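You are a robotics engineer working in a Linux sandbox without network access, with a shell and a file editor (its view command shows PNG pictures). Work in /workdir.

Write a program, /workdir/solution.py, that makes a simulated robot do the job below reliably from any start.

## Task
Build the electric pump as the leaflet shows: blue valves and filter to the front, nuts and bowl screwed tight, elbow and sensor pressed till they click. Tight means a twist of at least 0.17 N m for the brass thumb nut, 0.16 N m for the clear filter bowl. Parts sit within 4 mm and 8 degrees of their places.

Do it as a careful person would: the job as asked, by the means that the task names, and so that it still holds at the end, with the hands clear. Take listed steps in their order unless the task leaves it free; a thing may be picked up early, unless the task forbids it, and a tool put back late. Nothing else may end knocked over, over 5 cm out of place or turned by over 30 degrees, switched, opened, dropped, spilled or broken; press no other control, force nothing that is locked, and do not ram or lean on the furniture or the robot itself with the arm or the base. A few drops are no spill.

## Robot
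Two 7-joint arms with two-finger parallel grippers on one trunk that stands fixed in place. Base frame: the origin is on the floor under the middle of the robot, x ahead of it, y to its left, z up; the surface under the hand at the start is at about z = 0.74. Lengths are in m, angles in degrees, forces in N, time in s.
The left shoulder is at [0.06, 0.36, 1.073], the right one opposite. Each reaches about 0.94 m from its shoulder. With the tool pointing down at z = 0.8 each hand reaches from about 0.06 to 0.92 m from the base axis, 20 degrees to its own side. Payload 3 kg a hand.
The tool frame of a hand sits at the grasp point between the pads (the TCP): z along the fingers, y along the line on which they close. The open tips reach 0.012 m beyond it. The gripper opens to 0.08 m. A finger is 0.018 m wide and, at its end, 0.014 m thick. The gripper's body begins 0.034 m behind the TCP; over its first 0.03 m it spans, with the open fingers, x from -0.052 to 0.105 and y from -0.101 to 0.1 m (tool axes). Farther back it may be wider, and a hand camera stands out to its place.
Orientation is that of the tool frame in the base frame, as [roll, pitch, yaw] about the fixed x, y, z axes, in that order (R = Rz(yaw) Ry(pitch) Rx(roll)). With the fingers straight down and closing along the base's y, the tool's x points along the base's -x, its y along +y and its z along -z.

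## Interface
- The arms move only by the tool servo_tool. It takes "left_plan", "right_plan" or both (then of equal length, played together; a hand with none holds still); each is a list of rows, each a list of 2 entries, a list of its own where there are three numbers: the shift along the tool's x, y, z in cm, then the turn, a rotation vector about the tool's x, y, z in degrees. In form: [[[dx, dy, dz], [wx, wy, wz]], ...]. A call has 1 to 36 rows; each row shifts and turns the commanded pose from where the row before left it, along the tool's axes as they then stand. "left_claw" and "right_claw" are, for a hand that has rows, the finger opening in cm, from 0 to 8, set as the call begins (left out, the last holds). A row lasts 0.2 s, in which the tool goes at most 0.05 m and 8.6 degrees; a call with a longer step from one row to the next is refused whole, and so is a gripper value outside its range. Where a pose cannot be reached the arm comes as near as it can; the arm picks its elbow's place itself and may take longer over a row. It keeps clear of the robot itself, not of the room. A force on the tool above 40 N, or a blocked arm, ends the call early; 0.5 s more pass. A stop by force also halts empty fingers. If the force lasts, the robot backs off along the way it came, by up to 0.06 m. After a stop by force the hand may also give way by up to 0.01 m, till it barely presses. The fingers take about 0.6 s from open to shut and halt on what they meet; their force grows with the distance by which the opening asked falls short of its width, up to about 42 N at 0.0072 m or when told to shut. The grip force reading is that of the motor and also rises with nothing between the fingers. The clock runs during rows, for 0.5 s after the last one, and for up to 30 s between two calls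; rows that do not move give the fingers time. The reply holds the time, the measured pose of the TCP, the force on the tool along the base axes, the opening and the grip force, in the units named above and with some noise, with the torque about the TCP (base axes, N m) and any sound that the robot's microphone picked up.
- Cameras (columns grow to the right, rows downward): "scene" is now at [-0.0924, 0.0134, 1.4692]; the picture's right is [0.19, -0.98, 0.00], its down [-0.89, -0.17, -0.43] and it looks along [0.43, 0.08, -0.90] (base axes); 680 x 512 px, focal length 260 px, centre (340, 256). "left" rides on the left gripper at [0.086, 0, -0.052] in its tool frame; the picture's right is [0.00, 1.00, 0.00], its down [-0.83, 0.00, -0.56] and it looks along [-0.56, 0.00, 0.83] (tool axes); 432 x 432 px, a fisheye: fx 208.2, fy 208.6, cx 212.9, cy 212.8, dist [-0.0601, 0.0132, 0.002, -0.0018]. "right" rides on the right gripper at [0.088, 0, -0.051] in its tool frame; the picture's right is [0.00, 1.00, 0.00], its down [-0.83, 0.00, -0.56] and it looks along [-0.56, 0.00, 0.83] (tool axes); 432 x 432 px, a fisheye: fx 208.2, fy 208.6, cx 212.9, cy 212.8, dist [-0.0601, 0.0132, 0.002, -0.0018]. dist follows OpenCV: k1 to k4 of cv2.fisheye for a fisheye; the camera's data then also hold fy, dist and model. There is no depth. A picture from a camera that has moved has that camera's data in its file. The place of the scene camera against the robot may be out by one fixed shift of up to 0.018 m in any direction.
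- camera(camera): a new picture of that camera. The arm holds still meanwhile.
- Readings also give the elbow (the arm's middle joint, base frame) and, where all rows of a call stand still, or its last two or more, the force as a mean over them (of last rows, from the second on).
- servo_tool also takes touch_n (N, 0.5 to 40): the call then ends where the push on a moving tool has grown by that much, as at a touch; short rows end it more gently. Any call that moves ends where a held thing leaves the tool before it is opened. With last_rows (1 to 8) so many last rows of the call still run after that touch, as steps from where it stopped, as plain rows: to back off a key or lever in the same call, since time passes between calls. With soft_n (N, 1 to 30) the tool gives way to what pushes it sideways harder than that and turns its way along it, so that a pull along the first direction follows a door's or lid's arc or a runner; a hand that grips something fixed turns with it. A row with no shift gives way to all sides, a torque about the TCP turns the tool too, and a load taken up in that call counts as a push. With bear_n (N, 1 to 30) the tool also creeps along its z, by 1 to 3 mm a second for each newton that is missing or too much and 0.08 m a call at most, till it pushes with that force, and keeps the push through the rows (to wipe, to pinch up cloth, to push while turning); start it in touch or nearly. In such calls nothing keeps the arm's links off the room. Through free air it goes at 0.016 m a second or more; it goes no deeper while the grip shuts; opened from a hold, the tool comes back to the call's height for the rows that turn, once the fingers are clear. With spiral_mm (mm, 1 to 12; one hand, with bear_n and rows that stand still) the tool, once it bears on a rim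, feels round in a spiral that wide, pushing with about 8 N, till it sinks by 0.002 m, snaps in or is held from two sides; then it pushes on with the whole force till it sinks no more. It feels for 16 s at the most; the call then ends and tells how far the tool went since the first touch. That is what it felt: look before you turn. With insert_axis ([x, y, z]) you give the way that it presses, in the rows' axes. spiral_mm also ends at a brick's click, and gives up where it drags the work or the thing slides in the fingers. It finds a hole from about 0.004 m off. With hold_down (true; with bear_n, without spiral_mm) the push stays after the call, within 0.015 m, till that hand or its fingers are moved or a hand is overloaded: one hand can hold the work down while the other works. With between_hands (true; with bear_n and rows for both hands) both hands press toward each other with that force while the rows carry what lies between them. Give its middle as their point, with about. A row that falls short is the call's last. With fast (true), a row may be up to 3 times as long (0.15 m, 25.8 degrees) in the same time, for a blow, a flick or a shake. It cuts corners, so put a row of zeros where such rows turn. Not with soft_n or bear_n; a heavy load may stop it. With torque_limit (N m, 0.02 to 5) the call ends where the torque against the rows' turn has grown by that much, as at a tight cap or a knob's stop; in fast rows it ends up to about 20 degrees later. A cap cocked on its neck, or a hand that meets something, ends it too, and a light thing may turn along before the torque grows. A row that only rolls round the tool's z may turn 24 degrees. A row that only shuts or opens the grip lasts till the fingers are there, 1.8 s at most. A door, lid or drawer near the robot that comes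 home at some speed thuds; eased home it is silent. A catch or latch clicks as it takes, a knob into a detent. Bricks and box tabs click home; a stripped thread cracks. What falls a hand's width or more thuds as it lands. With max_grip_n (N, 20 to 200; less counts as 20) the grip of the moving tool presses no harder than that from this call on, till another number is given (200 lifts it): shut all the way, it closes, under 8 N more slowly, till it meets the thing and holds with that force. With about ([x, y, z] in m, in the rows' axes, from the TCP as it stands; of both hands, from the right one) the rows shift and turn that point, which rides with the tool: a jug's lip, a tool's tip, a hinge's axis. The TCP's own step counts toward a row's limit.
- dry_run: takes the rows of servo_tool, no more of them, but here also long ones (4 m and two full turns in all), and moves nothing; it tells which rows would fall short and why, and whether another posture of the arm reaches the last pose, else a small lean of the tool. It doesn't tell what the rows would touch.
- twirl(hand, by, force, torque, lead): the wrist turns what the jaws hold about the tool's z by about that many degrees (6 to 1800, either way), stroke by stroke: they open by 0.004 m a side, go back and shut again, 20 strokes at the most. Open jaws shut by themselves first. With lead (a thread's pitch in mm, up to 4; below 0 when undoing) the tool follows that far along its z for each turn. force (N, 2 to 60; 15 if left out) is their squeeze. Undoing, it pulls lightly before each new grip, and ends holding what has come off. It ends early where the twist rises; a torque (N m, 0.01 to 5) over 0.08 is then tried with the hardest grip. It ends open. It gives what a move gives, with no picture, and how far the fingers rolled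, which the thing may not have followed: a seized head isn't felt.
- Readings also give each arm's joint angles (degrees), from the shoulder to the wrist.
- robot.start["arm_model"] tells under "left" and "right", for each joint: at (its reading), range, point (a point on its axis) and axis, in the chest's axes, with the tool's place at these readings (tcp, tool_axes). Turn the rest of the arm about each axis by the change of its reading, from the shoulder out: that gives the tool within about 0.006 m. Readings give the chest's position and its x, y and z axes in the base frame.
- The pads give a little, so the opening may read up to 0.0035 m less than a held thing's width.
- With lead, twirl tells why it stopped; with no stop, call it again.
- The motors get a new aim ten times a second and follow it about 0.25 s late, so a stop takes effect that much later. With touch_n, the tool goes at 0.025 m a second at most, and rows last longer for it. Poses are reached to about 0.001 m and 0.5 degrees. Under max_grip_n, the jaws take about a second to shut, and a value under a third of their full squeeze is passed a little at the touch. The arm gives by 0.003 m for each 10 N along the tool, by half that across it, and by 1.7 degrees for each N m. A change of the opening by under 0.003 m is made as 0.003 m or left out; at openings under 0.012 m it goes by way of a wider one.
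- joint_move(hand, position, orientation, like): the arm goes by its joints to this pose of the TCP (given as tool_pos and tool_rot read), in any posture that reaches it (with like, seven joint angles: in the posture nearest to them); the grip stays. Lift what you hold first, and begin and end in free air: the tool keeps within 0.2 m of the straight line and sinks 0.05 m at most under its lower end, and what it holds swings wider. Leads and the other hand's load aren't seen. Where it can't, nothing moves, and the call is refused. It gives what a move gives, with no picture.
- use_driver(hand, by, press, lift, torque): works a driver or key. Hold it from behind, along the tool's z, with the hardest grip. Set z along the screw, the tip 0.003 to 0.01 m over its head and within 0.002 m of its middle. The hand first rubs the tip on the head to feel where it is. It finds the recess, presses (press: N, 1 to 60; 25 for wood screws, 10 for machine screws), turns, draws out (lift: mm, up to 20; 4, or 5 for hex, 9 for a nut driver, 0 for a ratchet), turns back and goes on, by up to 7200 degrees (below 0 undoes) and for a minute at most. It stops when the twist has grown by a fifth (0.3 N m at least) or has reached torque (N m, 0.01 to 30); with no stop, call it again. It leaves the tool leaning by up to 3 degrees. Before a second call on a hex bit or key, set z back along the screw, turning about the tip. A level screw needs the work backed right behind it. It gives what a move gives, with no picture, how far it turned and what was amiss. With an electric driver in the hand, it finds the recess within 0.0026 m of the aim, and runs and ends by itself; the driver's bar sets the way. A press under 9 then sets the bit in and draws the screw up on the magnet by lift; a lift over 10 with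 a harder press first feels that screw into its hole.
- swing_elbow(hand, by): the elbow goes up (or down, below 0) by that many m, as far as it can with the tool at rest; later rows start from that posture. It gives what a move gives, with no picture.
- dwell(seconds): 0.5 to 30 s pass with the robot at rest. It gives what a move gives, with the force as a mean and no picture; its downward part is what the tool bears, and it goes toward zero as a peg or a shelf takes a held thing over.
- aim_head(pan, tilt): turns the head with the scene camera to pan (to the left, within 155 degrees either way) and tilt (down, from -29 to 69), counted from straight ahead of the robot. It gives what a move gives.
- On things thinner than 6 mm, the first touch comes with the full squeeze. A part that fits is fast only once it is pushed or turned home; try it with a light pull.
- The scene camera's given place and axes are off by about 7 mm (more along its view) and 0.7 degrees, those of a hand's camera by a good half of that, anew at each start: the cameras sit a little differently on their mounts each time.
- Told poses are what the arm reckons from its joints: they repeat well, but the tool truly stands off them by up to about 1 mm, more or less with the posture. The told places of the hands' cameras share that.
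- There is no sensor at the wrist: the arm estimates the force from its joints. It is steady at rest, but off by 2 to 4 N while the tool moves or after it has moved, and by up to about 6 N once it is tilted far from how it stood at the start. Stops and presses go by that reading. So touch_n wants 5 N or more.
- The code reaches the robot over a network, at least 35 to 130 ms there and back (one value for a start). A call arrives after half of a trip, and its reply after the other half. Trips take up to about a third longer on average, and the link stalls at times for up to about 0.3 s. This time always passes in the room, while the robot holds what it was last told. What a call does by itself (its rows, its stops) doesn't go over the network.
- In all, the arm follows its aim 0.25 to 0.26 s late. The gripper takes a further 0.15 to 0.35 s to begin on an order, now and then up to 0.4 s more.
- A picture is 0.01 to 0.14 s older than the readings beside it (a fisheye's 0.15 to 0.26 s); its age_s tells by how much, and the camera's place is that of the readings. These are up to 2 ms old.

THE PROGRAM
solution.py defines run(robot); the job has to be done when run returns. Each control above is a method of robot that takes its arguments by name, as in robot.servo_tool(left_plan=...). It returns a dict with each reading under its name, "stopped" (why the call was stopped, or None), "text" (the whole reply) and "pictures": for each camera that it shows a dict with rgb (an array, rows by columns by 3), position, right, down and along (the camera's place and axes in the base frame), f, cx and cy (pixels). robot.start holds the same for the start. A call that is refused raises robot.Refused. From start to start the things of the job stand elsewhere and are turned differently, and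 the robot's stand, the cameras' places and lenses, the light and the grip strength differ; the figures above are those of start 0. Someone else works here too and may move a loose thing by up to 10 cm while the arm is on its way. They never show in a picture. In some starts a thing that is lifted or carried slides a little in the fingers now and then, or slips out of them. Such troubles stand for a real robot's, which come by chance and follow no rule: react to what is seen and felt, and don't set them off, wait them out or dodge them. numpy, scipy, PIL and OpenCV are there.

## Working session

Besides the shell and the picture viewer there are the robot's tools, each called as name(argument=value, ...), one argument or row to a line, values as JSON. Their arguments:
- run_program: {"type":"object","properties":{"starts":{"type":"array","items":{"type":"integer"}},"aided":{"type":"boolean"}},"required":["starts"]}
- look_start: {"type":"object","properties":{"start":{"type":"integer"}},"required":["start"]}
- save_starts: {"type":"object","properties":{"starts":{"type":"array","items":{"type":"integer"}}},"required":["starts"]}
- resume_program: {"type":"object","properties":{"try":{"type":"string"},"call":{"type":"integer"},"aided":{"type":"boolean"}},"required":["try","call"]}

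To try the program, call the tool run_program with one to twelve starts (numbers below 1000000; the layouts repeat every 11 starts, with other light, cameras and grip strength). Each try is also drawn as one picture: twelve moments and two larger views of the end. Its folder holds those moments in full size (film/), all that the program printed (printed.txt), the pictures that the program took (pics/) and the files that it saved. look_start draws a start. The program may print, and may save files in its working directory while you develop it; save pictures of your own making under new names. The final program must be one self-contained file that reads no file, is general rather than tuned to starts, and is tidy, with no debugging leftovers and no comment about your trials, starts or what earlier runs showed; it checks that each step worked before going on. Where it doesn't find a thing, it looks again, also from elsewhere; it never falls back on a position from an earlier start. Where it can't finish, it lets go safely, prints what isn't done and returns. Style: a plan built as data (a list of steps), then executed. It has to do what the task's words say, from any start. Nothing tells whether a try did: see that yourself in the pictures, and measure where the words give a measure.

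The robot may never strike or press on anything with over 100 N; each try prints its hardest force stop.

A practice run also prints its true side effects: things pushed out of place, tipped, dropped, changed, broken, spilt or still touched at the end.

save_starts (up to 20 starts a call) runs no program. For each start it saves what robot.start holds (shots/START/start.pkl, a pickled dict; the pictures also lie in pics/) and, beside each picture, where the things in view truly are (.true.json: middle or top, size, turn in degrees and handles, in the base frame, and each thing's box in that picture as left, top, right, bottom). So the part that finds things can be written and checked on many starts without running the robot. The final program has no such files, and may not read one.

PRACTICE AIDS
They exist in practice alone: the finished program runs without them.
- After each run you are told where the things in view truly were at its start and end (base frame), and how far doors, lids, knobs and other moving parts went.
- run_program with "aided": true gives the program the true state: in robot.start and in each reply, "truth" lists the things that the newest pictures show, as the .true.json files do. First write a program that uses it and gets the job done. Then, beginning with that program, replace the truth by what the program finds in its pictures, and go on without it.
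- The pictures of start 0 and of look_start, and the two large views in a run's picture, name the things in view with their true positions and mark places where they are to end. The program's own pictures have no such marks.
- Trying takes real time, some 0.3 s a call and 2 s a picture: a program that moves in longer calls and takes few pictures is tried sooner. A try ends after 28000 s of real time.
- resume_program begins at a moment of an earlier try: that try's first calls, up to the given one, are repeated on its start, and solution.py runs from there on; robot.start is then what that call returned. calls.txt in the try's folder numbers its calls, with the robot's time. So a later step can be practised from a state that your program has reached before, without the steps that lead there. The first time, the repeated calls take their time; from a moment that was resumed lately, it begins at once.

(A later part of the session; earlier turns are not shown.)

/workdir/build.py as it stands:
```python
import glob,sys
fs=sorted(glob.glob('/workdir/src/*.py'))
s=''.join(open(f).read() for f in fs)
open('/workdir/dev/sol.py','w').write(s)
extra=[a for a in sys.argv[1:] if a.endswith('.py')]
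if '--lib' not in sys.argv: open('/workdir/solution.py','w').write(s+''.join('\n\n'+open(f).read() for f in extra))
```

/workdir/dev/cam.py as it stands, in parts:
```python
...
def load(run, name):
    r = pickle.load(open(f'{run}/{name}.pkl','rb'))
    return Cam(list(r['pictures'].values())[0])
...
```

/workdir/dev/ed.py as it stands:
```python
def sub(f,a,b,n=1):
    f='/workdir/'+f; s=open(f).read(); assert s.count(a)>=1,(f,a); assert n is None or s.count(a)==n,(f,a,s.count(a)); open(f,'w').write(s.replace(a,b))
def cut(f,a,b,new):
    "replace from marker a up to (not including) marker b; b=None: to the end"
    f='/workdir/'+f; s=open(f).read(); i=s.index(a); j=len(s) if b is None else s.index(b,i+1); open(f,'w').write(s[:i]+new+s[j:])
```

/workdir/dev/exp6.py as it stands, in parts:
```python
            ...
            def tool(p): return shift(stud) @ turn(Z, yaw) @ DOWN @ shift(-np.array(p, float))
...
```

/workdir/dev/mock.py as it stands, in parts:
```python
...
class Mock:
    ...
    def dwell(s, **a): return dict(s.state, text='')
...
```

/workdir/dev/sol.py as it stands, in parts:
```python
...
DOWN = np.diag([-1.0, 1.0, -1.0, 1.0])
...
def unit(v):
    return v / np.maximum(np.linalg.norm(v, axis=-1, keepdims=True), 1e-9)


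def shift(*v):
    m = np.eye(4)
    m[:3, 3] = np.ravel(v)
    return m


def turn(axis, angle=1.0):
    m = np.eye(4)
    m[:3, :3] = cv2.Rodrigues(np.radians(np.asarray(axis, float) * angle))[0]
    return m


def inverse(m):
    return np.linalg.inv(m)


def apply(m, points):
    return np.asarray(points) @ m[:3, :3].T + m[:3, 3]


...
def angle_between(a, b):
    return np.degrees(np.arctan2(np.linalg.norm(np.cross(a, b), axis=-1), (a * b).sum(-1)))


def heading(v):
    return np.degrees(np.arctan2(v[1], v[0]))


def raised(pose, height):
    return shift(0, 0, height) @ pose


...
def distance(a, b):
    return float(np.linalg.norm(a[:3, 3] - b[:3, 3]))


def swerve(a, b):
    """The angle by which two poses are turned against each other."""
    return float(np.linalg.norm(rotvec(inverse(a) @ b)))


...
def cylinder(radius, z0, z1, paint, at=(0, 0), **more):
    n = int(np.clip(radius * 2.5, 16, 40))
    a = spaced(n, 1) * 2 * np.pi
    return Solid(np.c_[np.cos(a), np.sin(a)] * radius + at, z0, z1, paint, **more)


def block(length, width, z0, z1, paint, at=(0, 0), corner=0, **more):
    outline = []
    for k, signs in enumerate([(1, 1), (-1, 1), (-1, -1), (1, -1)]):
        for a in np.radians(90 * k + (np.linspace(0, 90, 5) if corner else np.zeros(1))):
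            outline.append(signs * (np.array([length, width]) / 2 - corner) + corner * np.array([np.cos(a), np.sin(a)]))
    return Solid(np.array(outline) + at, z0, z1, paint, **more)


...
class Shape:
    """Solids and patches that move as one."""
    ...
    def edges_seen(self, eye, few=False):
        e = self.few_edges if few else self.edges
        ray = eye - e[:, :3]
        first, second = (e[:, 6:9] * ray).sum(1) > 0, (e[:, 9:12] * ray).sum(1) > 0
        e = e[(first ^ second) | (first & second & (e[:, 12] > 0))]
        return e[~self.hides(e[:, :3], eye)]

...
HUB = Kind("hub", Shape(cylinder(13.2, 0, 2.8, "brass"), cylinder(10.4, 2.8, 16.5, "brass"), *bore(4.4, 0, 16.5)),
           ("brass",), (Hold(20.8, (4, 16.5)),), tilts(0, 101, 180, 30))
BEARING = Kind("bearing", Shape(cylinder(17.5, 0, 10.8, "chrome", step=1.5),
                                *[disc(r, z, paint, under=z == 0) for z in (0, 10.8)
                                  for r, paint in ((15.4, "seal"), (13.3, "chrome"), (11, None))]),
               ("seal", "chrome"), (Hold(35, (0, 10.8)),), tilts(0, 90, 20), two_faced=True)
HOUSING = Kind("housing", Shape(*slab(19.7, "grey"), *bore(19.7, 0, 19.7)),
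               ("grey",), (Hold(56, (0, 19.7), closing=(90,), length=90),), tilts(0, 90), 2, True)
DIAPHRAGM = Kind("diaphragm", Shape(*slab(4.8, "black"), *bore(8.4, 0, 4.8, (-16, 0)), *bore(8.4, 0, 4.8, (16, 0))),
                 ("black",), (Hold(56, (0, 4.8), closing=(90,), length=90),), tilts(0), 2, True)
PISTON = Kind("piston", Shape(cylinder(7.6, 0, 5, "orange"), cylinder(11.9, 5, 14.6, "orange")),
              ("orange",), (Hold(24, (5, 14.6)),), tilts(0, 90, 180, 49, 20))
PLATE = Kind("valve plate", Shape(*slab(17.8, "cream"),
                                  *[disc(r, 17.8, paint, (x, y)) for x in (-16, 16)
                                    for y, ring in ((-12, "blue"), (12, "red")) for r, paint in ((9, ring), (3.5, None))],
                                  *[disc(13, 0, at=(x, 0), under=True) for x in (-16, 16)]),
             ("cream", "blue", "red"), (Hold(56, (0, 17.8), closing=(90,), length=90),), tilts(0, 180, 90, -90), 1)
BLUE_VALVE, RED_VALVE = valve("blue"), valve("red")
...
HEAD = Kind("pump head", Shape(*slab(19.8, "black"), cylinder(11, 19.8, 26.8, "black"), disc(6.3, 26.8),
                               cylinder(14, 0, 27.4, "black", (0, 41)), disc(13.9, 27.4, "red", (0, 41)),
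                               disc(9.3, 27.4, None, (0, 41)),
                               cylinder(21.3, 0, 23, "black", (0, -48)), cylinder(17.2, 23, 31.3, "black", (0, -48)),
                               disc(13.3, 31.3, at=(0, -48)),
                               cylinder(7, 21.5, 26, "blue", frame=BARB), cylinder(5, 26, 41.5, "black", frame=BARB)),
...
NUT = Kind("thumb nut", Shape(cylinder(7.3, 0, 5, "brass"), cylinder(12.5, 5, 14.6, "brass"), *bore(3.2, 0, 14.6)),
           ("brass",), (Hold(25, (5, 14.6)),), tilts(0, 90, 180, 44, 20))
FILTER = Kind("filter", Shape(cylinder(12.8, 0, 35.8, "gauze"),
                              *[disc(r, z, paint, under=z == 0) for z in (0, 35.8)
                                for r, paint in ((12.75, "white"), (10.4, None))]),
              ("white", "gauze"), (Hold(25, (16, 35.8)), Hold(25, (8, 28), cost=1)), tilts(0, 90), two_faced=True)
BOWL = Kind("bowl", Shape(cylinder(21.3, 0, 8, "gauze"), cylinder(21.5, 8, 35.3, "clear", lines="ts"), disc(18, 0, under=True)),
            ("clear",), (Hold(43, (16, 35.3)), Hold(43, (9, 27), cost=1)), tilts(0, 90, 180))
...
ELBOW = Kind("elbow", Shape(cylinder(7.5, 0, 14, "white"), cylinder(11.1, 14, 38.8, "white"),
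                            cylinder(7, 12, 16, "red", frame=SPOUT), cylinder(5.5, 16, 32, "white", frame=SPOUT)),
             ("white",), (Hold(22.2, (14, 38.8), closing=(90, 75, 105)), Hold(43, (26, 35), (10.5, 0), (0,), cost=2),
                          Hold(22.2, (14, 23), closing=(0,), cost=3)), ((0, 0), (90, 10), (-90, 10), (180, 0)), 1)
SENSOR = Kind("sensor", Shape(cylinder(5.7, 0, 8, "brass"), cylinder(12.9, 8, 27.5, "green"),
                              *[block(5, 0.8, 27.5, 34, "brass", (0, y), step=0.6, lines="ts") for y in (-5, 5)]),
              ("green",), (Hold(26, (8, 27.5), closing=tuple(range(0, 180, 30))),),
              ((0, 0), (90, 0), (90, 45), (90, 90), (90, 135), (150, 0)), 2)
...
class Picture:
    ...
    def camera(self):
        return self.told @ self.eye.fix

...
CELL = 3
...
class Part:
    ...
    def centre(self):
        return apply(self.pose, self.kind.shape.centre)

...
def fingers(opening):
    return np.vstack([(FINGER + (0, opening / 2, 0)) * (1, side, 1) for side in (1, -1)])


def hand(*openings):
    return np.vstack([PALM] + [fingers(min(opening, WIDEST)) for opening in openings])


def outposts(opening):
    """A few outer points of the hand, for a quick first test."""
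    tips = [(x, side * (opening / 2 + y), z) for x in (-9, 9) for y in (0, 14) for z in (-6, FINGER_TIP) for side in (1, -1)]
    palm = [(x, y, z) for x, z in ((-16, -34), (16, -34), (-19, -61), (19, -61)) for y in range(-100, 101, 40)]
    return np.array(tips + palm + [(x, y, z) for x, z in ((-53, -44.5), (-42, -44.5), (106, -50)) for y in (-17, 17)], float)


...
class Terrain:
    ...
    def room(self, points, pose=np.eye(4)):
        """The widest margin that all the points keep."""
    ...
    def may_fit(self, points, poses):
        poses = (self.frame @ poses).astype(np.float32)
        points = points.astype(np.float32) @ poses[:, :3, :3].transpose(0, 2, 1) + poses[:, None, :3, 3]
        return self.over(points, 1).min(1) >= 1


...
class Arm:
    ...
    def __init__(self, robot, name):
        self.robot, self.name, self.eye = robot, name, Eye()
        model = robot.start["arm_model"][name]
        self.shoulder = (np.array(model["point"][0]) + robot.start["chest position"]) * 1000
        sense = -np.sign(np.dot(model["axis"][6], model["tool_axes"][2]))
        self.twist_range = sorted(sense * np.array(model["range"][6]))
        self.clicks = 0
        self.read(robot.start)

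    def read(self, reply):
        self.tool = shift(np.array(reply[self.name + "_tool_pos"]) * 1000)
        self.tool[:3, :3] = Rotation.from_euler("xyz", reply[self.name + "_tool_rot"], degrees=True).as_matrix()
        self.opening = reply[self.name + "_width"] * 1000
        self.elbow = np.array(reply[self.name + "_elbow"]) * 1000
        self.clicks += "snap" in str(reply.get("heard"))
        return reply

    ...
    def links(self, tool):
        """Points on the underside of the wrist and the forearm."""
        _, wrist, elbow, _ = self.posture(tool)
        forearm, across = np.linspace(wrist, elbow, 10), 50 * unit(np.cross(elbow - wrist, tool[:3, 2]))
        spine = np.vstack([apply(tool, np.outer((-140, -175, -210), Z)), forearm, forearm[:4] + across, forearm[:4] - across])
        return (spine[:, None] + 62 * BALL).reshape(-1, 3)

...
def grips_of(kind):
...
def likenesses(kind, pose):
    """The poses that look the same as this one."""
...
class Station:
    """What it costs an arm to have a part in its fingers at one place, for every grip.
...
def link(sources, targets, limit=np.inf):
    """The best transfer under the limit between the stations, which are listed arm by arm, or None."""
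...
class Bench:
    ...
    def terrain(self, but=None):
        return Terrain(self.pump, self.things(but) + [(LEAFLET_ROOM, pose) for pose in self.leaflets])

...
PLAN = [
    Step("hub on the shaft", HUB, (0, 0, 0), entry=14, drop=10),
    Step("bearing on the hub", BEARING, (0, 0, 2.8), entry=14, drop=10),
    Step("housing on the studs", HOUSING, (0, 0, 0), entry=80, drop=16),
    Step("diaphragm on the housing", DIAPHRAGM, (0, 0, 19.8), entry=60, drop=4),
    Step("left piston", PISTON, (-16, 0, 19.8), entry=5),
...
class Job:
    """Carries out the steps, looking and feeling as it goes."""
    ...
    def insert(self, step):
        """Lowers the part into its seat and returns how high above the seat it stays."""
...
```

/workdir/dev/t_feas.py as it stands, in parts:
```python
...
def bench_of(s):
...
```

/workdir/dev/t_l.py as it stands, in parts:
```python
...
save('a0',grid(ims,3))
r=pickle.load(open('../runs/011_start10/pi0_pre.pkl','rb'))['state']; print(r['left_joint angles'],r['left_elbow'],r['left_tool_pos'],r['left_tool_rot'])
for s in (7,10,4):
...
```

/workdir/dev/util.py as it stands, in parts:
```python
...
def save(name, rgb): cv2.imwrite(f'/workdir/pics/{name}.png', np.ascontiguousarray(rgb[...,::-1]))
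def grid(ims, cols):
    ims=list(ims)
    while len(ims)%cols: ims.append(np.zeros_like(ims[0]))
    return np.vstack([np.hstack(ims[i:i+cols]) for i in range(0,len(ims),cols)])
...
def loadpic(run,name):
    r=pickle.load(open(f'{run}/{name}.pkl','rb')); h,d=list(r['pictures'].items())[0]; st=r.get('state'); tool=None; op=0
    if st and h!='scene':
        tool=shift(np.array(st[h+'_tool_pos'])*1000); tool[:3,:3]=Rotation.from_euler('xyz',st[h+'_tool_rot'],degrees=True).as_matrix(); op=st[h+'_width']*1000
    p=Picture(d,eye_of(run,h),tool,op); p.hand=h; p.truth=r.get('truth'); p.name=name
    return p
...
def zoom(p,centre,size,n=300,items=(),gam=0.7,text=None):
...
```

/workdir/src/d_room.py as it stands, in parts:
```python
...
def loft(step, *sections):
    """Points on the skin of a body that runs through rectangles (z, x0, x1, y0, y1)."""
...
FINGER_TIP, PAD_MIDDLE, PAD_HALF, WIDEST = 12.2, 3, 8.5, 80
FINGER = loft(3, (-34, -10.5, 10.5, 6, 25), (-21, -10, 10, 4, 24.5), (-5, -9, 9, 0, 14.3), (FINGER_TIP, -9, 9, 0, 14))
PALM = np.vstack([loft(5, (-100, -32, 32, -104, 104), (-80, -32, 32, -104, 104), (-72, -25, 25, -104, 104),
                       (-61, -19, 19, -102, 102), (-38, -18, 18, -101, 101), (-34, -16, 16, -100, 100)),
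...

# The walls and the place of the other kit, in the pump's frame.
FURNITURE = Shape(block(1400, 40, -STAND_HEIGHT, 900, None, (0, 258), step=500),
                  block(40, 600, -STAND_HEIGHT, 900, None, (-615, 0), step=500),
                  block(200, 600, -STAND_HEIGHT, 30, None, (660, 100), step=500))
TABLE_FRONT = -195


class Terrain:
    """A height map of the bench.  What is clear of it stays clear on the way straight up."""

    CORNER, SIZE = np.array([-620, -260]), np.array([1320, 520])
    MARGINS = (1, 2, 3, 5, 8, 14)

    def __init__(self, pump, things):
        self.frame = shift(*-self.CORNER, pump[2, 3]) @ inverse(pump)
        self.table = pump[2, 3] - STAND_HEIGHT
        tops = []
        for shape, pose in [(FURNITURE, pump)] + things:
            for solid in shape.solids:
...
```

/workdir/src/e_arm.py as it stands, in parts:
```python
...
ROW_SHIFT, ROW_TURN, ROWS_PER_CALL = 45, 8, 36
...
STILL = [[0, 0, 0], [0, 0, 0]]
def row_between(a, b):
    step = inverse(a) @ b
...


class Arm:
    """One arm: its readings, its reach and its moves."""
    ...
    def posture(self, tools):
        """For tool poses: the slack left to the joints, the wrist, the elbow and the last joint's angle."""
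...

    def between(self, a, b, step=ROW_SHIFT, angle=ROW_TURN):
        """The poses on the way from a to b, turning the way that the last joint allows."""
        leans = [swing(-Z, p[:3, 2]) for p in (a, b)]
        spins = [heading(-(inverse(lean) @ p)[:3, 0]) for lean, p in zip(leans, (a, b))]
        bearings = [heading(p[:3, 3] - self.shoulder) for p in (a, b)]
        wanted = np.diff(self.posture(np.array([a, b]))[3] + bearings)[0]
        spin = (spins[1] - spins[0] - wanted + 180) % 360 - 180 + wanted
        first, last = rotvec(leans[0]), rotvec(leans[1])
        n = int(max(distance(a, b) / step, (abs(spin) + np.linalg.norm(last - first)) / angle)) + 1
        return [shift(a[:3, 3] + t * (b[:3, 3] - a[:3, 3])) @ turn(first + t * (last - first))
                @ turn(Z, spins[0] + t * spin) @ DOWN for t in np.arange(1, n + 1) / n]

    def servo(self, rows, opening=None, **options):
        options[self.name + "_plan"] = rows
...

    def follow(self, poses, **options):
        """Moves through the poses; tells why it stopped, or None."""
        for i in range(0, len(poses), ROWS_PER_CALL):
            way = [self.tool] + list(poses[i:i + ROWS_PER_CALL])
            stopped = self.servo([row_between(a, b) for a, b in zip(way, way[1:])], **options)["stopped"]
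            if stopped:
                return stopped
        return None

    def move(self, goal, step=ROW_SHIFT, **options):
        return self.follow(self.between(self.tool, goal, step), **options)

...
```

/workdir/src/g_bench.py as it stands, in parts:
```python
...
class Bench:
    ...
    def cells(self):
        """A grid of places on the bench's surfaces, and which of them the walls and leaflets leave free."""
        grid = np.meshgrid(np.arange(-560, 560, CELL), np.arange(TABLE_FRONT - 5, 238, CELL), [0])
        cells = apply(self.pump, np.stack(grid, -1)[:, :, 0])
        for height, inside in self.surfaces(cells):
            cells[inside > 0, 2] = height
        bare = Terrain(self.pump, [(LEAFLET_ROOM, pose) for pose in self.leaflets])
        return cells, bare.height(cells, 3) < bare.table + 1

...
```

```bash
cd /workdir; cat > /tmp/e.py <<'EOF'
import sys; sys.path.insert(0,'/workdir/dev')
from ed import *
sub('src/e_arm.py','''    def between(self, a, b, step=ROW_SHIFT, angle=ROW_TURN):
        """The poses on the way from a to b, turning the way that the last joint allows."""''','''    def between(self, a, b, step=ROW_SHIFT, angle=ROW_TURN):
        """The poses on the way from a to b.  A long way turns as the last joint allows."""''')
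sub('src/e_arm.py','''        wanted = np.diff(self.posture(np.array([a, b]))[3] + bearings)[0]
''','''        short = swerve(a, b) < 30 and distance(a, b * (1, 1, 1, 1)) < 1e9
        wanted = 0 if short else np.diff(self.posture(np.array([a, b]))[3] + bearings)[0]
''')
sub('src/e_arm.py','''        short = swerve(a, b) < 30 and distance(a, b * (1, 1, 1, 1)) < 1e9
''','''        short = swerve(a, b) < 20 and abs(bearings[1] - bearings[0]) < 20
''')
sub('src/e_arm.py','''            if stopped:
                return stopped
        return None
''','''            if stopped:
                return stopped
            if distance(self.tool, way[-1]) > 15 or swerve(self.tool, way[-1]) > 4:
                return "the arm fell short"
        return None
''')
sub('src/e_arm.py','''            stopped = self.servo([row_between(a, b) for a, b in zip(way, way[1:])], **options)["stopped"]
''','''            way[1:1] = self.between(*way[:2])[:-1]
            stopped = self.servo([row_between(a, b) for a, b in zip(way, way[1:])], **options)["stopped"]
''')
sub('src/e_arm.py','''        for i in range(0, len(poses), ROWS_PER_CALL):
            way = [self.tool] + list(poses[i:i + ROWS_PER_CALL])
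            way[1:1] = self.between(*way[:2])[:-1]
''','''        while poses:
            poses = self.between(self.tool, poses[0], ROW_SHIFT + 4, ROW_TURN + 0.5) + poses[1:]
            way, poses = [self.tool] + poses[:ROWS_PER_CALL], poses[ROWS_PER_CALL:]
''')
cut('src/d_room.py','PALM = np.vstack','BALL =','''PALM = np.vstack([loft(5, (-105, -23, 23, -104, 104), (-72, -21, 21, -104, 104), (-61, -19, 19, -102, 102),
                       (-38, -18, 18, -101, 101), (-34, -16, 16, -100, 100)),
                  loft(5, (-105, -32, 32, -65, 65), (-80, -30, 30, -45, 45), (-72, -25, 25, -45, 45)),
                  loft(5, (-88, -53, -22, -17.5, 17.5), (-44.5, -53, -22, -17.5, 17.5)),
                  loft(5, (-105, 32, 109, -15, 15), (-80, 32, 109, -15, 15), (-73, 58, 108, -15, 15),
                       (-59, 76, 107, -15, 15), (-50, 88, 104, -15, 15))])
''')
sub('src/d_room.py','(0, 258), step=500','(0, BACK_WALL + 20), step=500')
sub('src/d_room.py','''# The walls and the place of the other kit, in the pump's frame.
''','''# The table's front edge, the walls and the place of the other kit, in the pump's frame.
TABLE_FRONT, BACK_WALL = -195, 252
''')
sub('src/d_room.py','''TABLE_FRONT = -195
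''','')
sub('src/d_room.py','np.array([1320, 520])','np.array([1320, 540])')
sub('src/g_bench.py','TABLE_FRONT - 5, 238, CELL','TABLE_FRONT - 5, BACK_WALL, CELL')
EOF
python3 /tmp/e.py
cat > dev/exp7.py <<'EOF'
np.set_printoptions(precision=1, suppress=True, linewidth=200)
KINDS = {'hub': HUB, 'bearing': BEARING, 'housing': HOUSING, 'diaphragm': DIAPHRAGM, 'piston': PISTON, 'plate': PLATE, 'blue': BLUE_VALVE, 'red': RED_VALVE,
         'head': HEAD, 'nut': NUT, 'gauze': FILTER, 'bowl': BOWL, 'elbow': ELBOW, 'sensor': SENSOR}
def kind_of(t): return next((k for n, k in KINDS.items() if n in t['name'].split()), None)
def at(x, y, z, yaw=0): return shift(x, y, z) @ turn(Z, yaw) @ DOWN
def run(robot):
    L, R = Arm(robot, 'left'), Arm(robot, 'right')
    T = [t for t in robot.start['truth'] if kind_of(t)]
    def where(arm, kind, near):
        t = min((t for t in robot.camera(camera=arm.name)['truth'] if kind_of(t) is kind), key=lambda t: np.linalg.norm(np.array(t['centre']) * 1000 - near))
        return np.array(t['centre']) * 1000, t['yaw'], t['tilt'], t['foot_top_z'][1] * 1000
    def drag(arm, kind, c, off, lean, way, force, yaw=0, opening=80):
        c = np.array([*c, 750.]); arm.move(raised(arm.tool, 1010 - arm.tool[2, 3])); arm.move(at(*c[:2], 1010, yaw), opening=opening); arm.move(at(*c[:2], 870, yaw))
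        c, y0, t0, top = where(arm, kind, c)
        rot = turn(Z, yaw) @ turn(Y, -lean) @ DOWN; tip = np.array([9 * np.sign(lean), 47 if opening else 0, FINGER_TIP])
        a = shift(np.array([c[0] + off[0], c[1] + off[1], top]) - apply(rot, tip)) @ rot
        arm.move(raised(a, 40)); arm.move(raised(a, 6), 10); arm.move(raised(a, -5), 1, touch_n=5); dz = arm.tool[2, 3] - a[2, 3]
        way = np.array([*way, 0.]); n = int(np.linalg.norm(way) / 3); b = arm.tool
        axis = (-arm.tool[2, :3]).tolist()
        try: r = arm.servo([STILL] * 3 + [row_between(b, shift(way / n) @ b)] * n, bear_n=force, insert_axis=axis)
        except robot.Refused as e: print(e); return
        went = arm.tool[:3, 3] - b[:3, 3]; arm.move(raised(arm.tool, 70), 15)
        c2, y1, t1, _ = where(arm, kind, c)
        print(kind.name, 'lean', lean, 'f', force, 'touch %.1f' % dz, 'tool', went, 'part', c2 - c, 'yaw', y1 - y0, 'tilt', t1, np.array(r[arm.name + '_wrist_force']), r['stopped'] or '', flush=True)
    d = next(t for t in T if 'diaph' in t['name'])['centre']
    R.move(at(300, -480, 1150))
    drag(L, PLATE, (465, 394), (0, 0), 20, (0, 30), 6)
    drag(L, HUB, (500, 290), (0, 0), 0, (-40, 0), 5, 180 - 20)
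    drag(L, HUB, (460, 290), (0, 0), 20, (0, 30), 5, 180 - 20)
    L.move(raised(L.tool, 1010 - L.tool[2, 3])); L.move(at(300, 480, 1150))
    drag(R, PISTON, (453, -25), (0, 0), 0, (30, 0), 5)
    drag(R, PISTON, (483, -25), (0, 0), 25, (-30, 0), 5)
    drag(R, DIAPHRAGM, (601, -22), (-18, 0), 25, (-20, 0), 5)
    drag(R, DIAPHRAGM, (590, -22), (0, 0), 0, (-25, 0), 9)
    R.move(raised(R.tool, 100))
EOF
python3 build.py dev/exp7.py; sed -n '/def between/,/def move/p' src/e_arm.py
```

```text
    def between(self, a, b, step=ROW_SHIFT, angle=ROW_TURN):
        """The poses on the way from a to b.  A long way turns as the last joint allows."""
        leans = [swing(-Z, p[:3, 2]) for p in (a, b)]
        spins = [heading(-(inverse(lean) @ p)[:3, 0]) for lean, p in zip(leans, (a, b))]
        bearings = [heading(p[:3, 3] - self.shoulder) for p in (a, b)]
        short = swerve(a, b) < 20 and abs(bearings[1] - bearings[0]) < 20
        wanted = 0 if short else np.diff(self.posture(np.array([a, b]))[3] + bearings)[0]
        spin = (spins[1] - spins[0] - wanted + 180) % 360 - 180 + wanted
        first, last = rotvec(leans[0]), rotvec(leans[1])
        n = int(max(distance(a, b) / step, (abs(spin) + np.linalg.norm(last - first)) / angle)) + 1
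        return [shift(a[:3, 3] + t * (b[:3, 3] - a[:3, 3])) @ turn(first + t * (last - first))
                @ turn(Z, spins[0] + t * spin) @ DOWN for t in np.arange(1, n + 1) / n]

    def servo(self, rows, opening=None, **options):
        options[self.name + "_plan"] = rows
        if opening is not None:
            options[self.name + "_claw"] = float(np.clip(opening, 0, 80)) / 10
        return self.read(self.robot.servo_tool(**options))

    def follow(self, poses, **options):
        """Moves through the poses; tells why it stopped, or None."""
        while poses:
            poses = self.between(self.tool, poses[0], ROW_SHIFT + 4, ROW_TURN + 0.5) + poses[1:]
            way, poses = [self.tool] + poses[:ROWS_PER_CALL], poses[ROWS_PER_CALL:]
            stopped = self.servo([row_between(a, b) for a, b in zip(way, way[1:])], **options)["stopped"]
            if stopped:
                return stopped
            if distance(self.tool, way[-1]) > 15 or swerve(self.tool, way[-1]) > 4:
                return "the arm fell short"
        return None

    def move(self, goal, step=ROW_SHIFT, **options):
```

run_program(
  starts=[7],
  aided=true,
)

```text
start 7: the program ran to its end; ended at 120 s after 75 calls; force stops 0; side effects: none; picture: runs/016_start7/film.png
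truly, at the start (base frame, m): brass drive hub middle [0.5, 0.29, 0.748], turned 127.0 degrees; steel bearing middle [0.368, 0.223, 0.745], turned -115.0 degrees; grey drive housing middle [0.347, 0.33, 0.75], turned -104.0 degrees; black diaphragm middle [0.601, -0.022, 0.758], turned -83.0 degrees; orange piston middle [0.592, 0.168, 0.747], turned 127.0 degrees; orange piston middle [0.453, -0.025, 0.755], turned 152.0 degrees; cream valve plate middle [0.465, 0.394, 0.749], turned -107.0 degrees; blue inlet valve middle [0.368, -0.009, 0.758], turned -83.0 degrees; blue inlet valve middle [0.381, -0.118, 0.758], turned -83.0 degrees; red outlet valve middle [0.374, -0.063, 0.758], turned -83.0 degrees; red outlet valve middle [0.385, -0.155, 0.757], turned 114.0 degrees; black pump head middle [0.419, 0.575, 0.756], turned -6.0 degrees; gauze filter middle [0.587, -0.119, 0.766], turned -83.0 degrees; brass thumb nut middle [0.452, -0.125, 0.755], turned 137.0 degrees; brass thumb nut middle [0.508, -0.129, 0.755], turned -83.0 degrees; clear filter bowl middle [0.62, -0.181, 0.766], turned -83.0 degrees
truly, at the end (base frame, m): brass drive hub middle [0.5, 0.29, 0.748], turned 127.0 degrees; steel bearing middle [0.368, 0.223, 0.745], turned -115.0 degrees; grey drive housing middle [0.347, 0.33, 0.75], turned -104.0 degrees; black diaphragm middle [0.601, -0.022, 0.758], turned -83.0 degrees; orange piston middle [0.592, 0.168, 0.747], turned 127.0 degrees; orange piston middle [0.468, -0.025, 0.755], turned 152.0 degrees; cream valve plate middle [0.464, 0.424, 0.749], turned -107.0 degrees; blue inlet valve middle [0.368, -0.009, 0.758], turned -83.0 degrees; blue inlet valve middle [0.381, -0.118, 0.758], turned -83.0 degrees; red outlet valve middle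 [0.375, -0.064, 0.758], turned -83.0 degrees; red outlet valve middle [0.385, -0.155, 0.757], turned 114.0 degrees; black pump head middle [0.419, 0.575, 0.756], turned -6.0 degrees; gauze filter middle [0.578, -0.123, 0.766], turned -75.0 degrees; brass thumb nut middle [0.47, -0.126, 0.755], turned 140.0 degrees; brass thumb nut middle [0.508, -0.129, 0.755], turned -83.0 degrees; clear filter bowl middle [0.62, -0.181, 0.766], turned -83.0 degrees
valve plate lean 20 f 6 touch 0.1 tool [-0.5 29.9 -0.4] part [-1. 30.  0.] yaw 0.0 tilt 0 [-1.  -2.5  5.4] 
hub lean 0 f 5 touch 206.3 tool [-39.1  -0.6  -9.6] part [0. 0. 0.] yaw 0.0 tilt 0 [1.  0.2 0.3] 
hub lean 20 f 5 touch 191.5 tool [ 0.   3.2 -3.2] part [0. 0. 0.] yaw 0.0 tilt 0 [-0.7 -2.   0.1] 
piston lean 0 f 5 touch -0.1 tool [29.4  0.5 -0.3] part [22.  0.  0.] yaw 0.0 tilt 0 [-2.   1.2  5.9] 
piston lean 25 f 5 touch -0.3 tool [-30.    0.3  -3.5] part [-7.  0.  0.] yaw 0.0 tilt 0 [ 0.8  0.8 -0.1] 
diaphragm lean 25 f 5 touch 21.5 tool [-19.4   0.9   0. ] part [0. 0. 0.] yaw 0.0 tilt 0 [1.8 1.4 6. ] 
diaphragm lean 0 f 9 touch 21.1 tool [-22.9   0.5  -0.2] part [0. 0. 0.] yaw 0.0 tilt 0 [3.1 1.3 9. ]
```

```bash
cd /workdir; export OMP_NUM_THREADS=1 OPENBLAS_NUM_THREADS=1; python3 build.py --lib; cd dev; time python3 t_feas.py; cat > t_dia.py <<'EOF'
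from t_feas import *
for s in (309,310,311,313,317):
    b=bench_of(s); arms=Job(mock.Mock(0)).arms
    part=next(p for p in b.loose if p.kind is DIAPHRAGM); ter=b.terrain(part); g=grips_of(DIAPHRAGM)
    out=[]
    for d in [(0,0),(0,-10),(0,-20),(0,-30),(20,0),(20,-10)]:
        pose=b.mat@shift(*d,0)@inverse(b.mat)@part.pose
        src=[Station(a,g,likenesses(DIAPHRAGM,pose),ter) for a in arms]; tr=link(src,src)
        out.append('%s %s'%(d,'-' if not tr else '%.0f lean %.0f'%(tr.cost,angle_between((tr.start@tr.grip)[:3,2],-Z))))
    print(s%11,part.centre,heading(part.pose[:3,0]).round(),heading(part.centre-arms[1].shoulder).round(),np.linalg.norm((part.centre-arms[1].shoulder)[:2]).round(),out)
EOF
python3 t_dia.py
```

```text
0 [496. 160.] ['housing[   7. -117.] NONE', 'elbow[345. -41.] NONE']
1 [694. 209.] ['bearing[ 41. 156.] NONE', 'diaphragm[196. 152.] NONE', 'valve plate[-182.  -20.] NONE']
2 [744. 110.] ['bearing[42. 93.] NONE', 'diaphragm[166. 144.] NONE']
3 [694. 110.] ['bearing[357. 207.] NONE', 'piston[ 37. 109.] NONE']
4 [645. 159.] []
5 [694. 109.] ['hub[411. -98.] NONE', 'diaphragm[202. 146.] NONE', 'piston[18. 98.] NONE']
6 [595. 160.] ['valve plate[-184.   12.] NONE']
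7 [495. 160.] ['piston[-8. 97.] NONE']
8 [445. 209.] []
9 [695. 110.] ['bearing[249. 197.] NONE', 'valve plate[ 22. 133.] NONE']
10 [496. 160.] []
1 [847.    13.   758.17] -90.0 25.0 871.0 ['(0, 0) -', '(0, -10) -', '(0, -20) -', '(0, -30) -', '(20, 0) -', '(20, -10) -']
2 [888.   -56.   758.87] -87.0 20.0 882.0 ['(0, 0) -', '(0, -10) -', '(0, -20) -', '(0, -30) -', '(20, 0) -', '(20, -10) -']
3 [809.   -80.   758.48] -90.0 20.0 799.0 ['(0, 0) 4 lean 10', '(0, -10) 3 lean 10', '(0, -20) 2 lean 0', '(0, -30) 2 lean 0', '(20, 0) 5 lean 10', '(20, -10) 4 lean 10']
5 [840.   -93.   758.15] -88.0 19.0 824.0 ['(0, 0) -', '(0, -10) 11 lean 20', '(0, -20) 6 lean 10', '(0, -30) 4 lean 10', '(20, 0) -', '(20, -10) 9 lean 20']
9 [804.   -74.   757.88] -90.0 21.0 797.0 ['(0, 0) 4 lean 10', '(0, -10) 3 lean 10', '(0, -20) 2 lean 0', '(0, -30) 2 lean 0', '(20, 0) 4 lean 10', '(20, -10) 3 lean 0']
real	1m42.356s
user	2m58.758s
sys	0m7.134s
```

```bash
cd /workdir; export OMP_NUM_THREADS=1 OPENBLAS_NUM_THREADS=1; cd dev; cat > t_touch.py <<'EOF'
from t_feas import *
CASES=[(0,'housing',(7,-117)),(1,'bearing',(41,156)),(1,'diaphragm',(196,152)),(1,'valve plate',(-182,-20)),(2,'bearing',(42,93)),(2,'diaphragm',(166,144)),(3,'bearing',(357,207)),(3,'piston',(37,109)),(5,'hub',(411,-98)),(5,'piston',(18,98)),(7,'piston',(-8,97)),(9,'bearing',(249,197)),(9,'valve plate',(22,133))]
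def go(case):
    l,name,at=case; b=bench_of(308+l); arms=Job(mock.Mock(0)).arms
    part=min((p for p in b.loose if p.kind.name==name),key=lambda p:np.linalg.norm(apply(inverse(b.pump),p.centre)[:2]-at))
    for st in PLAN:
        if st.kind is part.kind: break
        q=next((p for p in b.loose if p.kind is st.kind),None)
        if q: b.loose.remove(q); b.built.append(Part(st.kind,b.pump@shift(st.seat)))
    ter=b.terrain(part); top=np.r_[part.centre[:2],apply(part.pose,part.kind.shape.corners)[:,2].max()]
    out=[]
    for opening in (80,0):
        tools=[];par=[]
        for tilt in range(-60,61,10):
            for slant in range(-50,51,10):
                rot=turn(X,slant)@turn(Y,tilt)@DOWN; P=apply(rot,fingers(opening)); 
                for side in ((1,-1) if slant==0 and opening else (0,)):
                    low=P[(P[:,2]<P[:,2].min()+.3)&(P[:,1]*side>=0)].mean(0)
                    for spin in range(0,360,10): tools.append(shift(top)@turn(Z,spin)@shift(-low)@rot); par.append((tilt,slant,spin))
        tools=np.array(tools); par=np.array(par); k=ter.may_fit(outposts(opening),tools); tools=tools[k]; par=par[k]; H=hand(opening)
        for arm in arms:
            k=np.flatnonzero(arm.posture(tools)[0]>0); n0=len(k)
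            k=[i for i in k if ter.room(H,tools[i])>=2]; n1=len(k)
            k=[i for i in k if ter.room(arm.links(tools[i]))>=8]
            k.sort(key=lambda i:-np.abs(tools[i][2,2]))
            out.append(f'{opening}{arm.name[0]} {n0}/{n1}/{len(k)} {par[k[0]] if k else ""}')
    print(l,name,' | '.join(out),flush=True)
if __name__=='__main__':
    import multiprocessing as mp
    with mp.Pool(2) as P: P.map(go,CASES,1)
EOF
time python3 t_touch.py
```

```text
1 bearing 80l 614/358/6 [-30  20  50] | 80r 0/0/0  | 0l 499/198/0  | 0r 0/0/0 
1 diaphragm 80l 453/410/121 [-20   0  30] | 80r 228/183/176 [-30   0  10] | 0l 240/216/12 [-20  30 320] | 0r 131/93/93 [-30   0  10]
0 housing 80l 2260/1499/1449 [ 0  0 30] | 80r 2559/1847/1797 [0 0 0] | 0l 862/592/562 [-10   0   0] | 0r 1224/883/853 [0 0 0]
2 bearing 80l 107/7/0  | 80r 7/0/0  | 0l 20/0/0  | 0r 0/0/0 
2 diaphragm 80l 0/0/0  | 80r 132/89/80 [-30   0 330] | 0l 0/0/0  | 0r 32/17/16 [ 40   0 180]
3 bearing 80l 0/0/0  | 80r 13/0/0  | 0l 0/0/0  | 0r 0/0/0 
3 piston 80l 531/114/0  | 80r 149/22/11 [-20   0  10] | 0l 156/38/0  | 0r 56/9/0 
1 valve plate 80l 2483/2038/1683 [  0   0 190] | 80r 0/0/0  | 0l 1215/950/876 [0 0 0] | 0r 0/0/0 
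5 piston 80l 191/30/0  | 80r 43/3/0  | 0l 39/2/0  | 0r 14/0/0 
7 piston 80l 119/50/21 [  0 -50 200] | 80r 113/38/15 [ 50   0 270] | 0l 37/10/2 [ 0 30 40] | 0r 30/8/3 [ 0 30 40]
5 hub 80l 589/496/496 [-20   0 240] | 80r 2816/2210/1891 [ 0  0 30] | 0l 333/288/288 [-20 -10 320] | 0r 1647/1305/1146 [0 0 0]
9 bearing 80l 0/0/0  | 80r 120/49/44 [-30   0  20] | 0l 0/0/0  | 0r 19/8/8 [-20  20 350]
9 valve plate 80l 828/308/1 [ 10 -10 200] | 80r 55/8/0  | 0l 387/151/0  | 0r 1/1/0 
real	0m12.484s
user	0m22.784s
sys	0m0.286s
```

```bash
cd /workdir; ls runs/016_start7/film runs/011_start7/film; python3 -c "
import cv2,glob
for f in sorted(glob.glob('runs/016_start7/film/*'))[:2]: print(cv2.imread(f).shape)
print(cv2.imread('runs/016_start7/film.png').shape)"; python3 - <<'EOF'
import pickle
s=pickle.load(open('/workdir/shots/0/start.pkl','rb'))
import json
print(json.dumps(s['arm_model']['left']))
EOF
```

```text
runs/011_start7/film:
00_0s.png
01_34s.png
02_65s.png
03_104s.png
04_143s.png
05_182s.png
06_226s.png
07_267s.png
08_332s.png
09_500s.png
10_729s.png
11_922s.png

runs/016_start7/film:
00_0s.png
01_14s.png
02_21s.png
03_40s.png
04_57s.png
05_68s.png
06_73s.png
07_85s.png
08_95s.png
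09_106s.png
10_113s.png
11_120s.png
(400, 640, 3)
(400, 640, 3)
(1000, 1280, 3)
{"at": [16.03, -2.16, 5.27, 114.38, 0.23, 67.79, 21.28], "range": [[-164.0, 164.0], [-99.0, 99.0], [-164.0, 164.0], [6.0, 174.0], [-164.0, 164.0], [-33.0, 179.0], [-209.0, 119.0]], "point": [[0.06, 0.36, 0.0], [0.06, 0.36, 0.0], [0.0486, 0.3633, 0.3158], [0.1254, 0.3333, 0.3189], [0.4857, 0.1931, 0.25], [0.4857, 0.1931, 0.25], [0.5677, 0.1613, 0.143]], "axis": [[0.0, 0.0, -1.0], [0.2761, 0.9611, 0.0], [0.0362, -0.0104, -0.9993], [0.3632, 0.9317, 0.0035], [-0.863, 0.335, 0.3782], [0.3617, 0.9323, -0.0003], [0.0003, 0.0002, 1.0]], "slides": [false, false, false, false, false, false, false], "tcp": [0.5677, 0.1613, 0.043], "tool_axes": [[-1.0, -0.0013, 0.0003], [-0.0013, 1.0, -0.0002], [-0.0003, -0.0002, -1.0]]}
```

View /workdir/runs/016_start7/film.png

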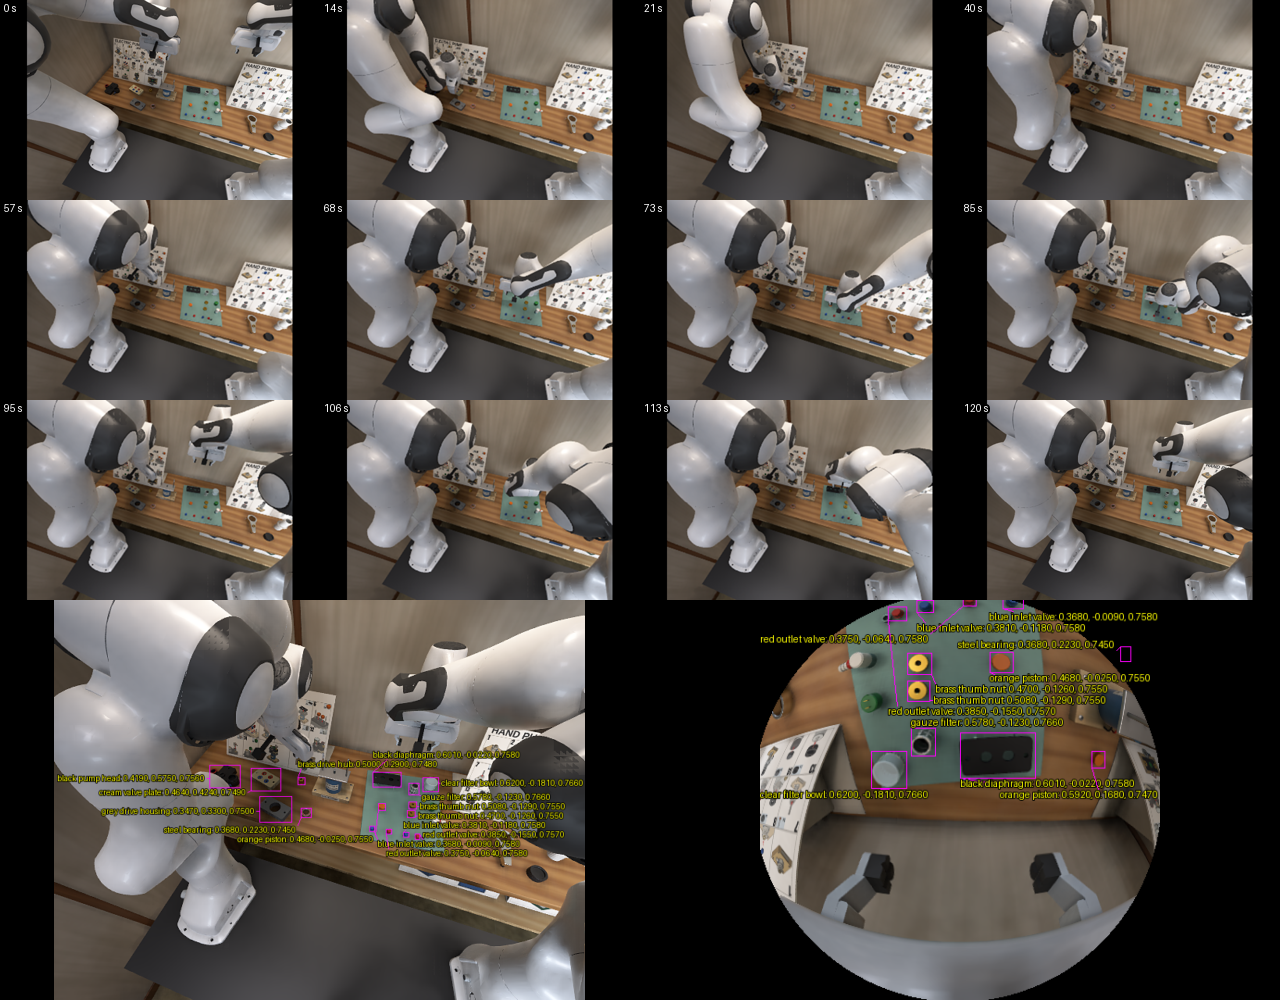

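```bash
cd /workdir; cat > dev/exp8.py <<'EOF'
import pickle
def run(robot):
    L, R = Arm(robot, 'left'), Arm(robot, 'right')
    state = {}
    def shot(name, cams=('right',)):
        st = robot.dwell(seconds=0.5); st = {k: v for k, v in st.items() if k not in ('pictures', 'truth')}
        for c in cams: pickle.dump(dict(pictures=robot.camera(camera=c)['pictures'], state=st, model=robot.start['arm_model']), open(f'{name}{c[0]}.pkl', 'wb'))
        print(name, st['left_joint angles'], np.round(L.posture(L.tool)[2] - L.elbow))
    R.move(shift(520, -330, 1100) @ DOWN)
    print(R.move(shift(520, -190, 1060) @ turn(X, 56) @ turn(Z, 90) @ DOWN))
    L.move(shift(600, 170, 960) @ DOWN); shot('a', ('right', 'scene'))
    L.move(shift(600, 170, 960) @ turn(Z, 90) @ DOWN); shot('b')
    L.move(shift(640, 170, 980) @ turn(Y, -35) @ DOWN); shot('c')
    L.move(shift(600, 120, 1000) @ turn(X, -55) @ DOWN); shot('d', ('right', 'scene'))
    L.move(shift(600, 170, 960) @ DOWN)
    L.move(shift(600, 330, 1020) @ turn(X, 60) @ DOWN); shot('e', ('right', 'scene'))
    L.move(shift(600, 330, 1000) @ DOWN)
    R.move(shift(520, -190, 900) @ turn(X, 70) @ turn(Z, 90) @ DOWN)
    L.move(shift(640, 150, 950) @ DOWN); shot('f')
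EOF
python3 build.py dev/exp8.py
```

```text
(no output)
```

run_program(
  starts=[2],
  aided=true,
)

```text
start 2: the program ran to its end; ended at 34 s after 26 calls; force stops 0; side effects: none; picture: runs/017_start2/film.png
truly, at the start (base frame, m): brass drive hub middle [0.682, 0.057, 0.748], turned 71.0 degrees; steel bearing middle [0.837, 0.069, 0.745], turned 149.0 degrees; grey drive housing middle [0.607, 0.136, 0.75], turned -107.0 degrees; black diaphragm middle [0.888, -0.056, 0.758], turned -87.0 degrees; orange piston middle [0.634, -0.333, 0.747], turned 139.0 degrees; orange piston middle [0.77, -0.038, 0.755], turned 137.0 degrees; cream valve plate middle [0.647, 0.285, 0.749], turned 20.0 degrees; blue inlet valve middle [0.645, -0.047, 0.757], turned -18.0 degrees; blue inlet valve middle [0.656, -0.122, 0.757], turned -55.0 degrees; red outlet valve middle [0.659, -0.084, 0.758], turned -87.0 degrees; red outlet valve middle [0.666, -0.194, 0.758], turned -87.0 degrees; black pump head middle [0.66, 0.429, 0.756], turned 57.0 degrees; gauze filter middle [0.869, -0.152, 0.766], turned -87.0 degrees; brass thumb nut middle [0.724, -0.161, 0.755], turned -87.0 degrees; brass thumb nut middle [0.789, -0.157, 0.755], turned -87.0 degrees; clear filter bowl middle [0.897, -0.216, 0.766], turned -87.0 degrees
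truly, at the end (base frame, m): brass drive hub middle [0.682, 0.057, 0.748], turned 71.0 degrees; steel bearing middle [0.837, 0.069, 0.745], turned 149.0 degrees; grey drive housing middle [0.607, 0.136, 0.75], turned -107.0 degrees; black diaphragm middle [0.888, -0.056, 0.758], turned -87.0 degrees; orange piston middle [0.634, -0.333, 0.747], turned 139.0 degrees; orange piston middle [0.77, -0.038, 0.755], turned 137.0 degrees; cream valve plate middle [0.647, 0.285, 0.749], turned 20.0 degrees; blue inlet valve middle [0.645, -0.047, 0.757], turned -18.0 degrees; blue inlet valve middle [0.656, -0.122, 0.757], turned -55.0 degrees; red outlet valve middle [0.659, -0.084, 0.758], turned -87.0 degrees; red outlet valve middle [0.666, -0.194, 0.758], turned -87.0 degrees; black pump head middle [0.66, 0.429, 0.756], turned 57.0 degrees; gauze filter middle [0.869, -0.152, 0.766], turned -87.0 degrees; brass thumb nut middle [0.724, -0.161, 0.755], turned -87.0 degrees; brass thumb nut middle [0.789, -0.157, 0.755], turned -87.0 degrees; clear filter bowl middle [0.897, -0.216, 0.766], turned -87.0 degrees
None
a [15.1, 11.8, 4.4, 120.7, -1.2, 47.5, 20.3] [-2. -4. -0.]
b [23.1, 12.0, -3.8, 120.2, 0.9, 48.2, 108.8] [ 1.  3. -0.]
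c [24.2, 10.0, -10.2, 130.9, -50.8, 8.1, 63.2] [11. 11. -4.]
d [-33.7, 16.4, 48.8, 123.5, 59.9, 49.2, -30.3] [-12. -56.   6.]
e [2.6, 15.7, 19.5, 114.4, -58.0, 88.6, 45.4] [ -9. -21.   1.]
f [-2.6, 21.1, 24.0, 110.9, -10.9, 49.9, 27.3] [-13. -37.   3.]
```

```bash
cd /workdir; export OMP_NUM_THREADS=1 OPENBLAS_NUM_THREADS=1; cd dev; cat > t_arm.py <<'EOF'
from util import *
import sys
def frames(name):
    r=pickle.load(open(f'../runs/017_start2/{name}.pkl','rb')); m=r['model']['left']; st=r['state']; q=st['left_joint angles']
    T=shift(np.array(st['chest position'])*1000); Ts=[]
    for i in range(7):
        p=np.array(m['point'][i])*1000; T=T@shift(p)@turn(m['axis'][i],q[i]-m['at'][i])@shift(-p); Ts.append(T)
    wrist=apply(Ts[5],np.array(m['point'][5])*1000); fl=apply(Ts[6],np.array(m['point'][6])*1000)
    tool=shift(np.array(st['left_tool_pos'])*1000); tool[:3,:3]=Rotation.from_euler('xyz',st['left_tool_rot'],degrees=True).as_matrix()
    z=tool[:3,2]; o=fl-wrist; o=unit(o-z*(o@z)); y=np.cross(z,o); f=Ts[4][:3,:3]@m['axis'][4]; f=-f
    W6=shift(wrist); W6[:3,:3]=np.c_[o,y,z]; W5=shift(wrist); W5[:3,:3]=np.c_[f,y,np.cross(f,y)]
    return tool,W6,W5
exec(open('arm_guess.py').read())
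ims=[]
for n in sys.argv[1:]:
    p=loadpic('../runs/017_start2',n); p.tool=None; tool,W6,W5=frames(n)
    c=W6[:3,3]+60*W6[:3,2]*.6-10*W6[:3,0]; eye=p.camera[:3,3]; d=unit(c-eye); a=unit(np.cross(d,Z)); b=np.cross(d,a); N=520; size=430
    im=zoom(p,c,size,N,gam=0.9)
    for k,(shape,pose) in enumerate(items(tool,W6,W5)):
        e=shape.edges_seen(apply(inverse(pose),eye))[:,:3] if hasattr(shape,'edges') else shape
        P=apply(pose,e)-eye; P=P*(((c-eye)@d)/(P@d))[:,None]+eye-c
        for x,y in zip(P@a*N/size+N/2-.5,P@b*N/size+N/2-.5): cv2.circle(im,(int(x*16),int(y*16)),12,[(255,0,255),(0,255,255),(255,255,0)][k%3],-1,cv2.LINE_AA,4)
    cv2.putText(im,n,(2,14),0,0.5,(255,255,0)); ims.append(im)
save('arm',grid(ims,3))
EOF
cat > arm_guess.py <<'EOF'
AY=turn(X,-90)
def items(tool,W6,W5):
    s=dict(step=7)
    return [(Shape(cylinder(44,-158,-100,None,**s),block(46,204,-100,-34,None,**s)),tool),
            (Shape(cylinder(44,-82,51,None,(88,0),**s),cylinder(50,-44,56,None,frame=AY,**s)),W6),
            (Shape(cylinder(53,30,130,None,frame=AY,**s),cylinder(55,-265,-150,None,frame=turn(Y,90),**s)),W5)]
EOF
python3 t_arm.py ar br cr dr er fr
```

```text
(no output)
```

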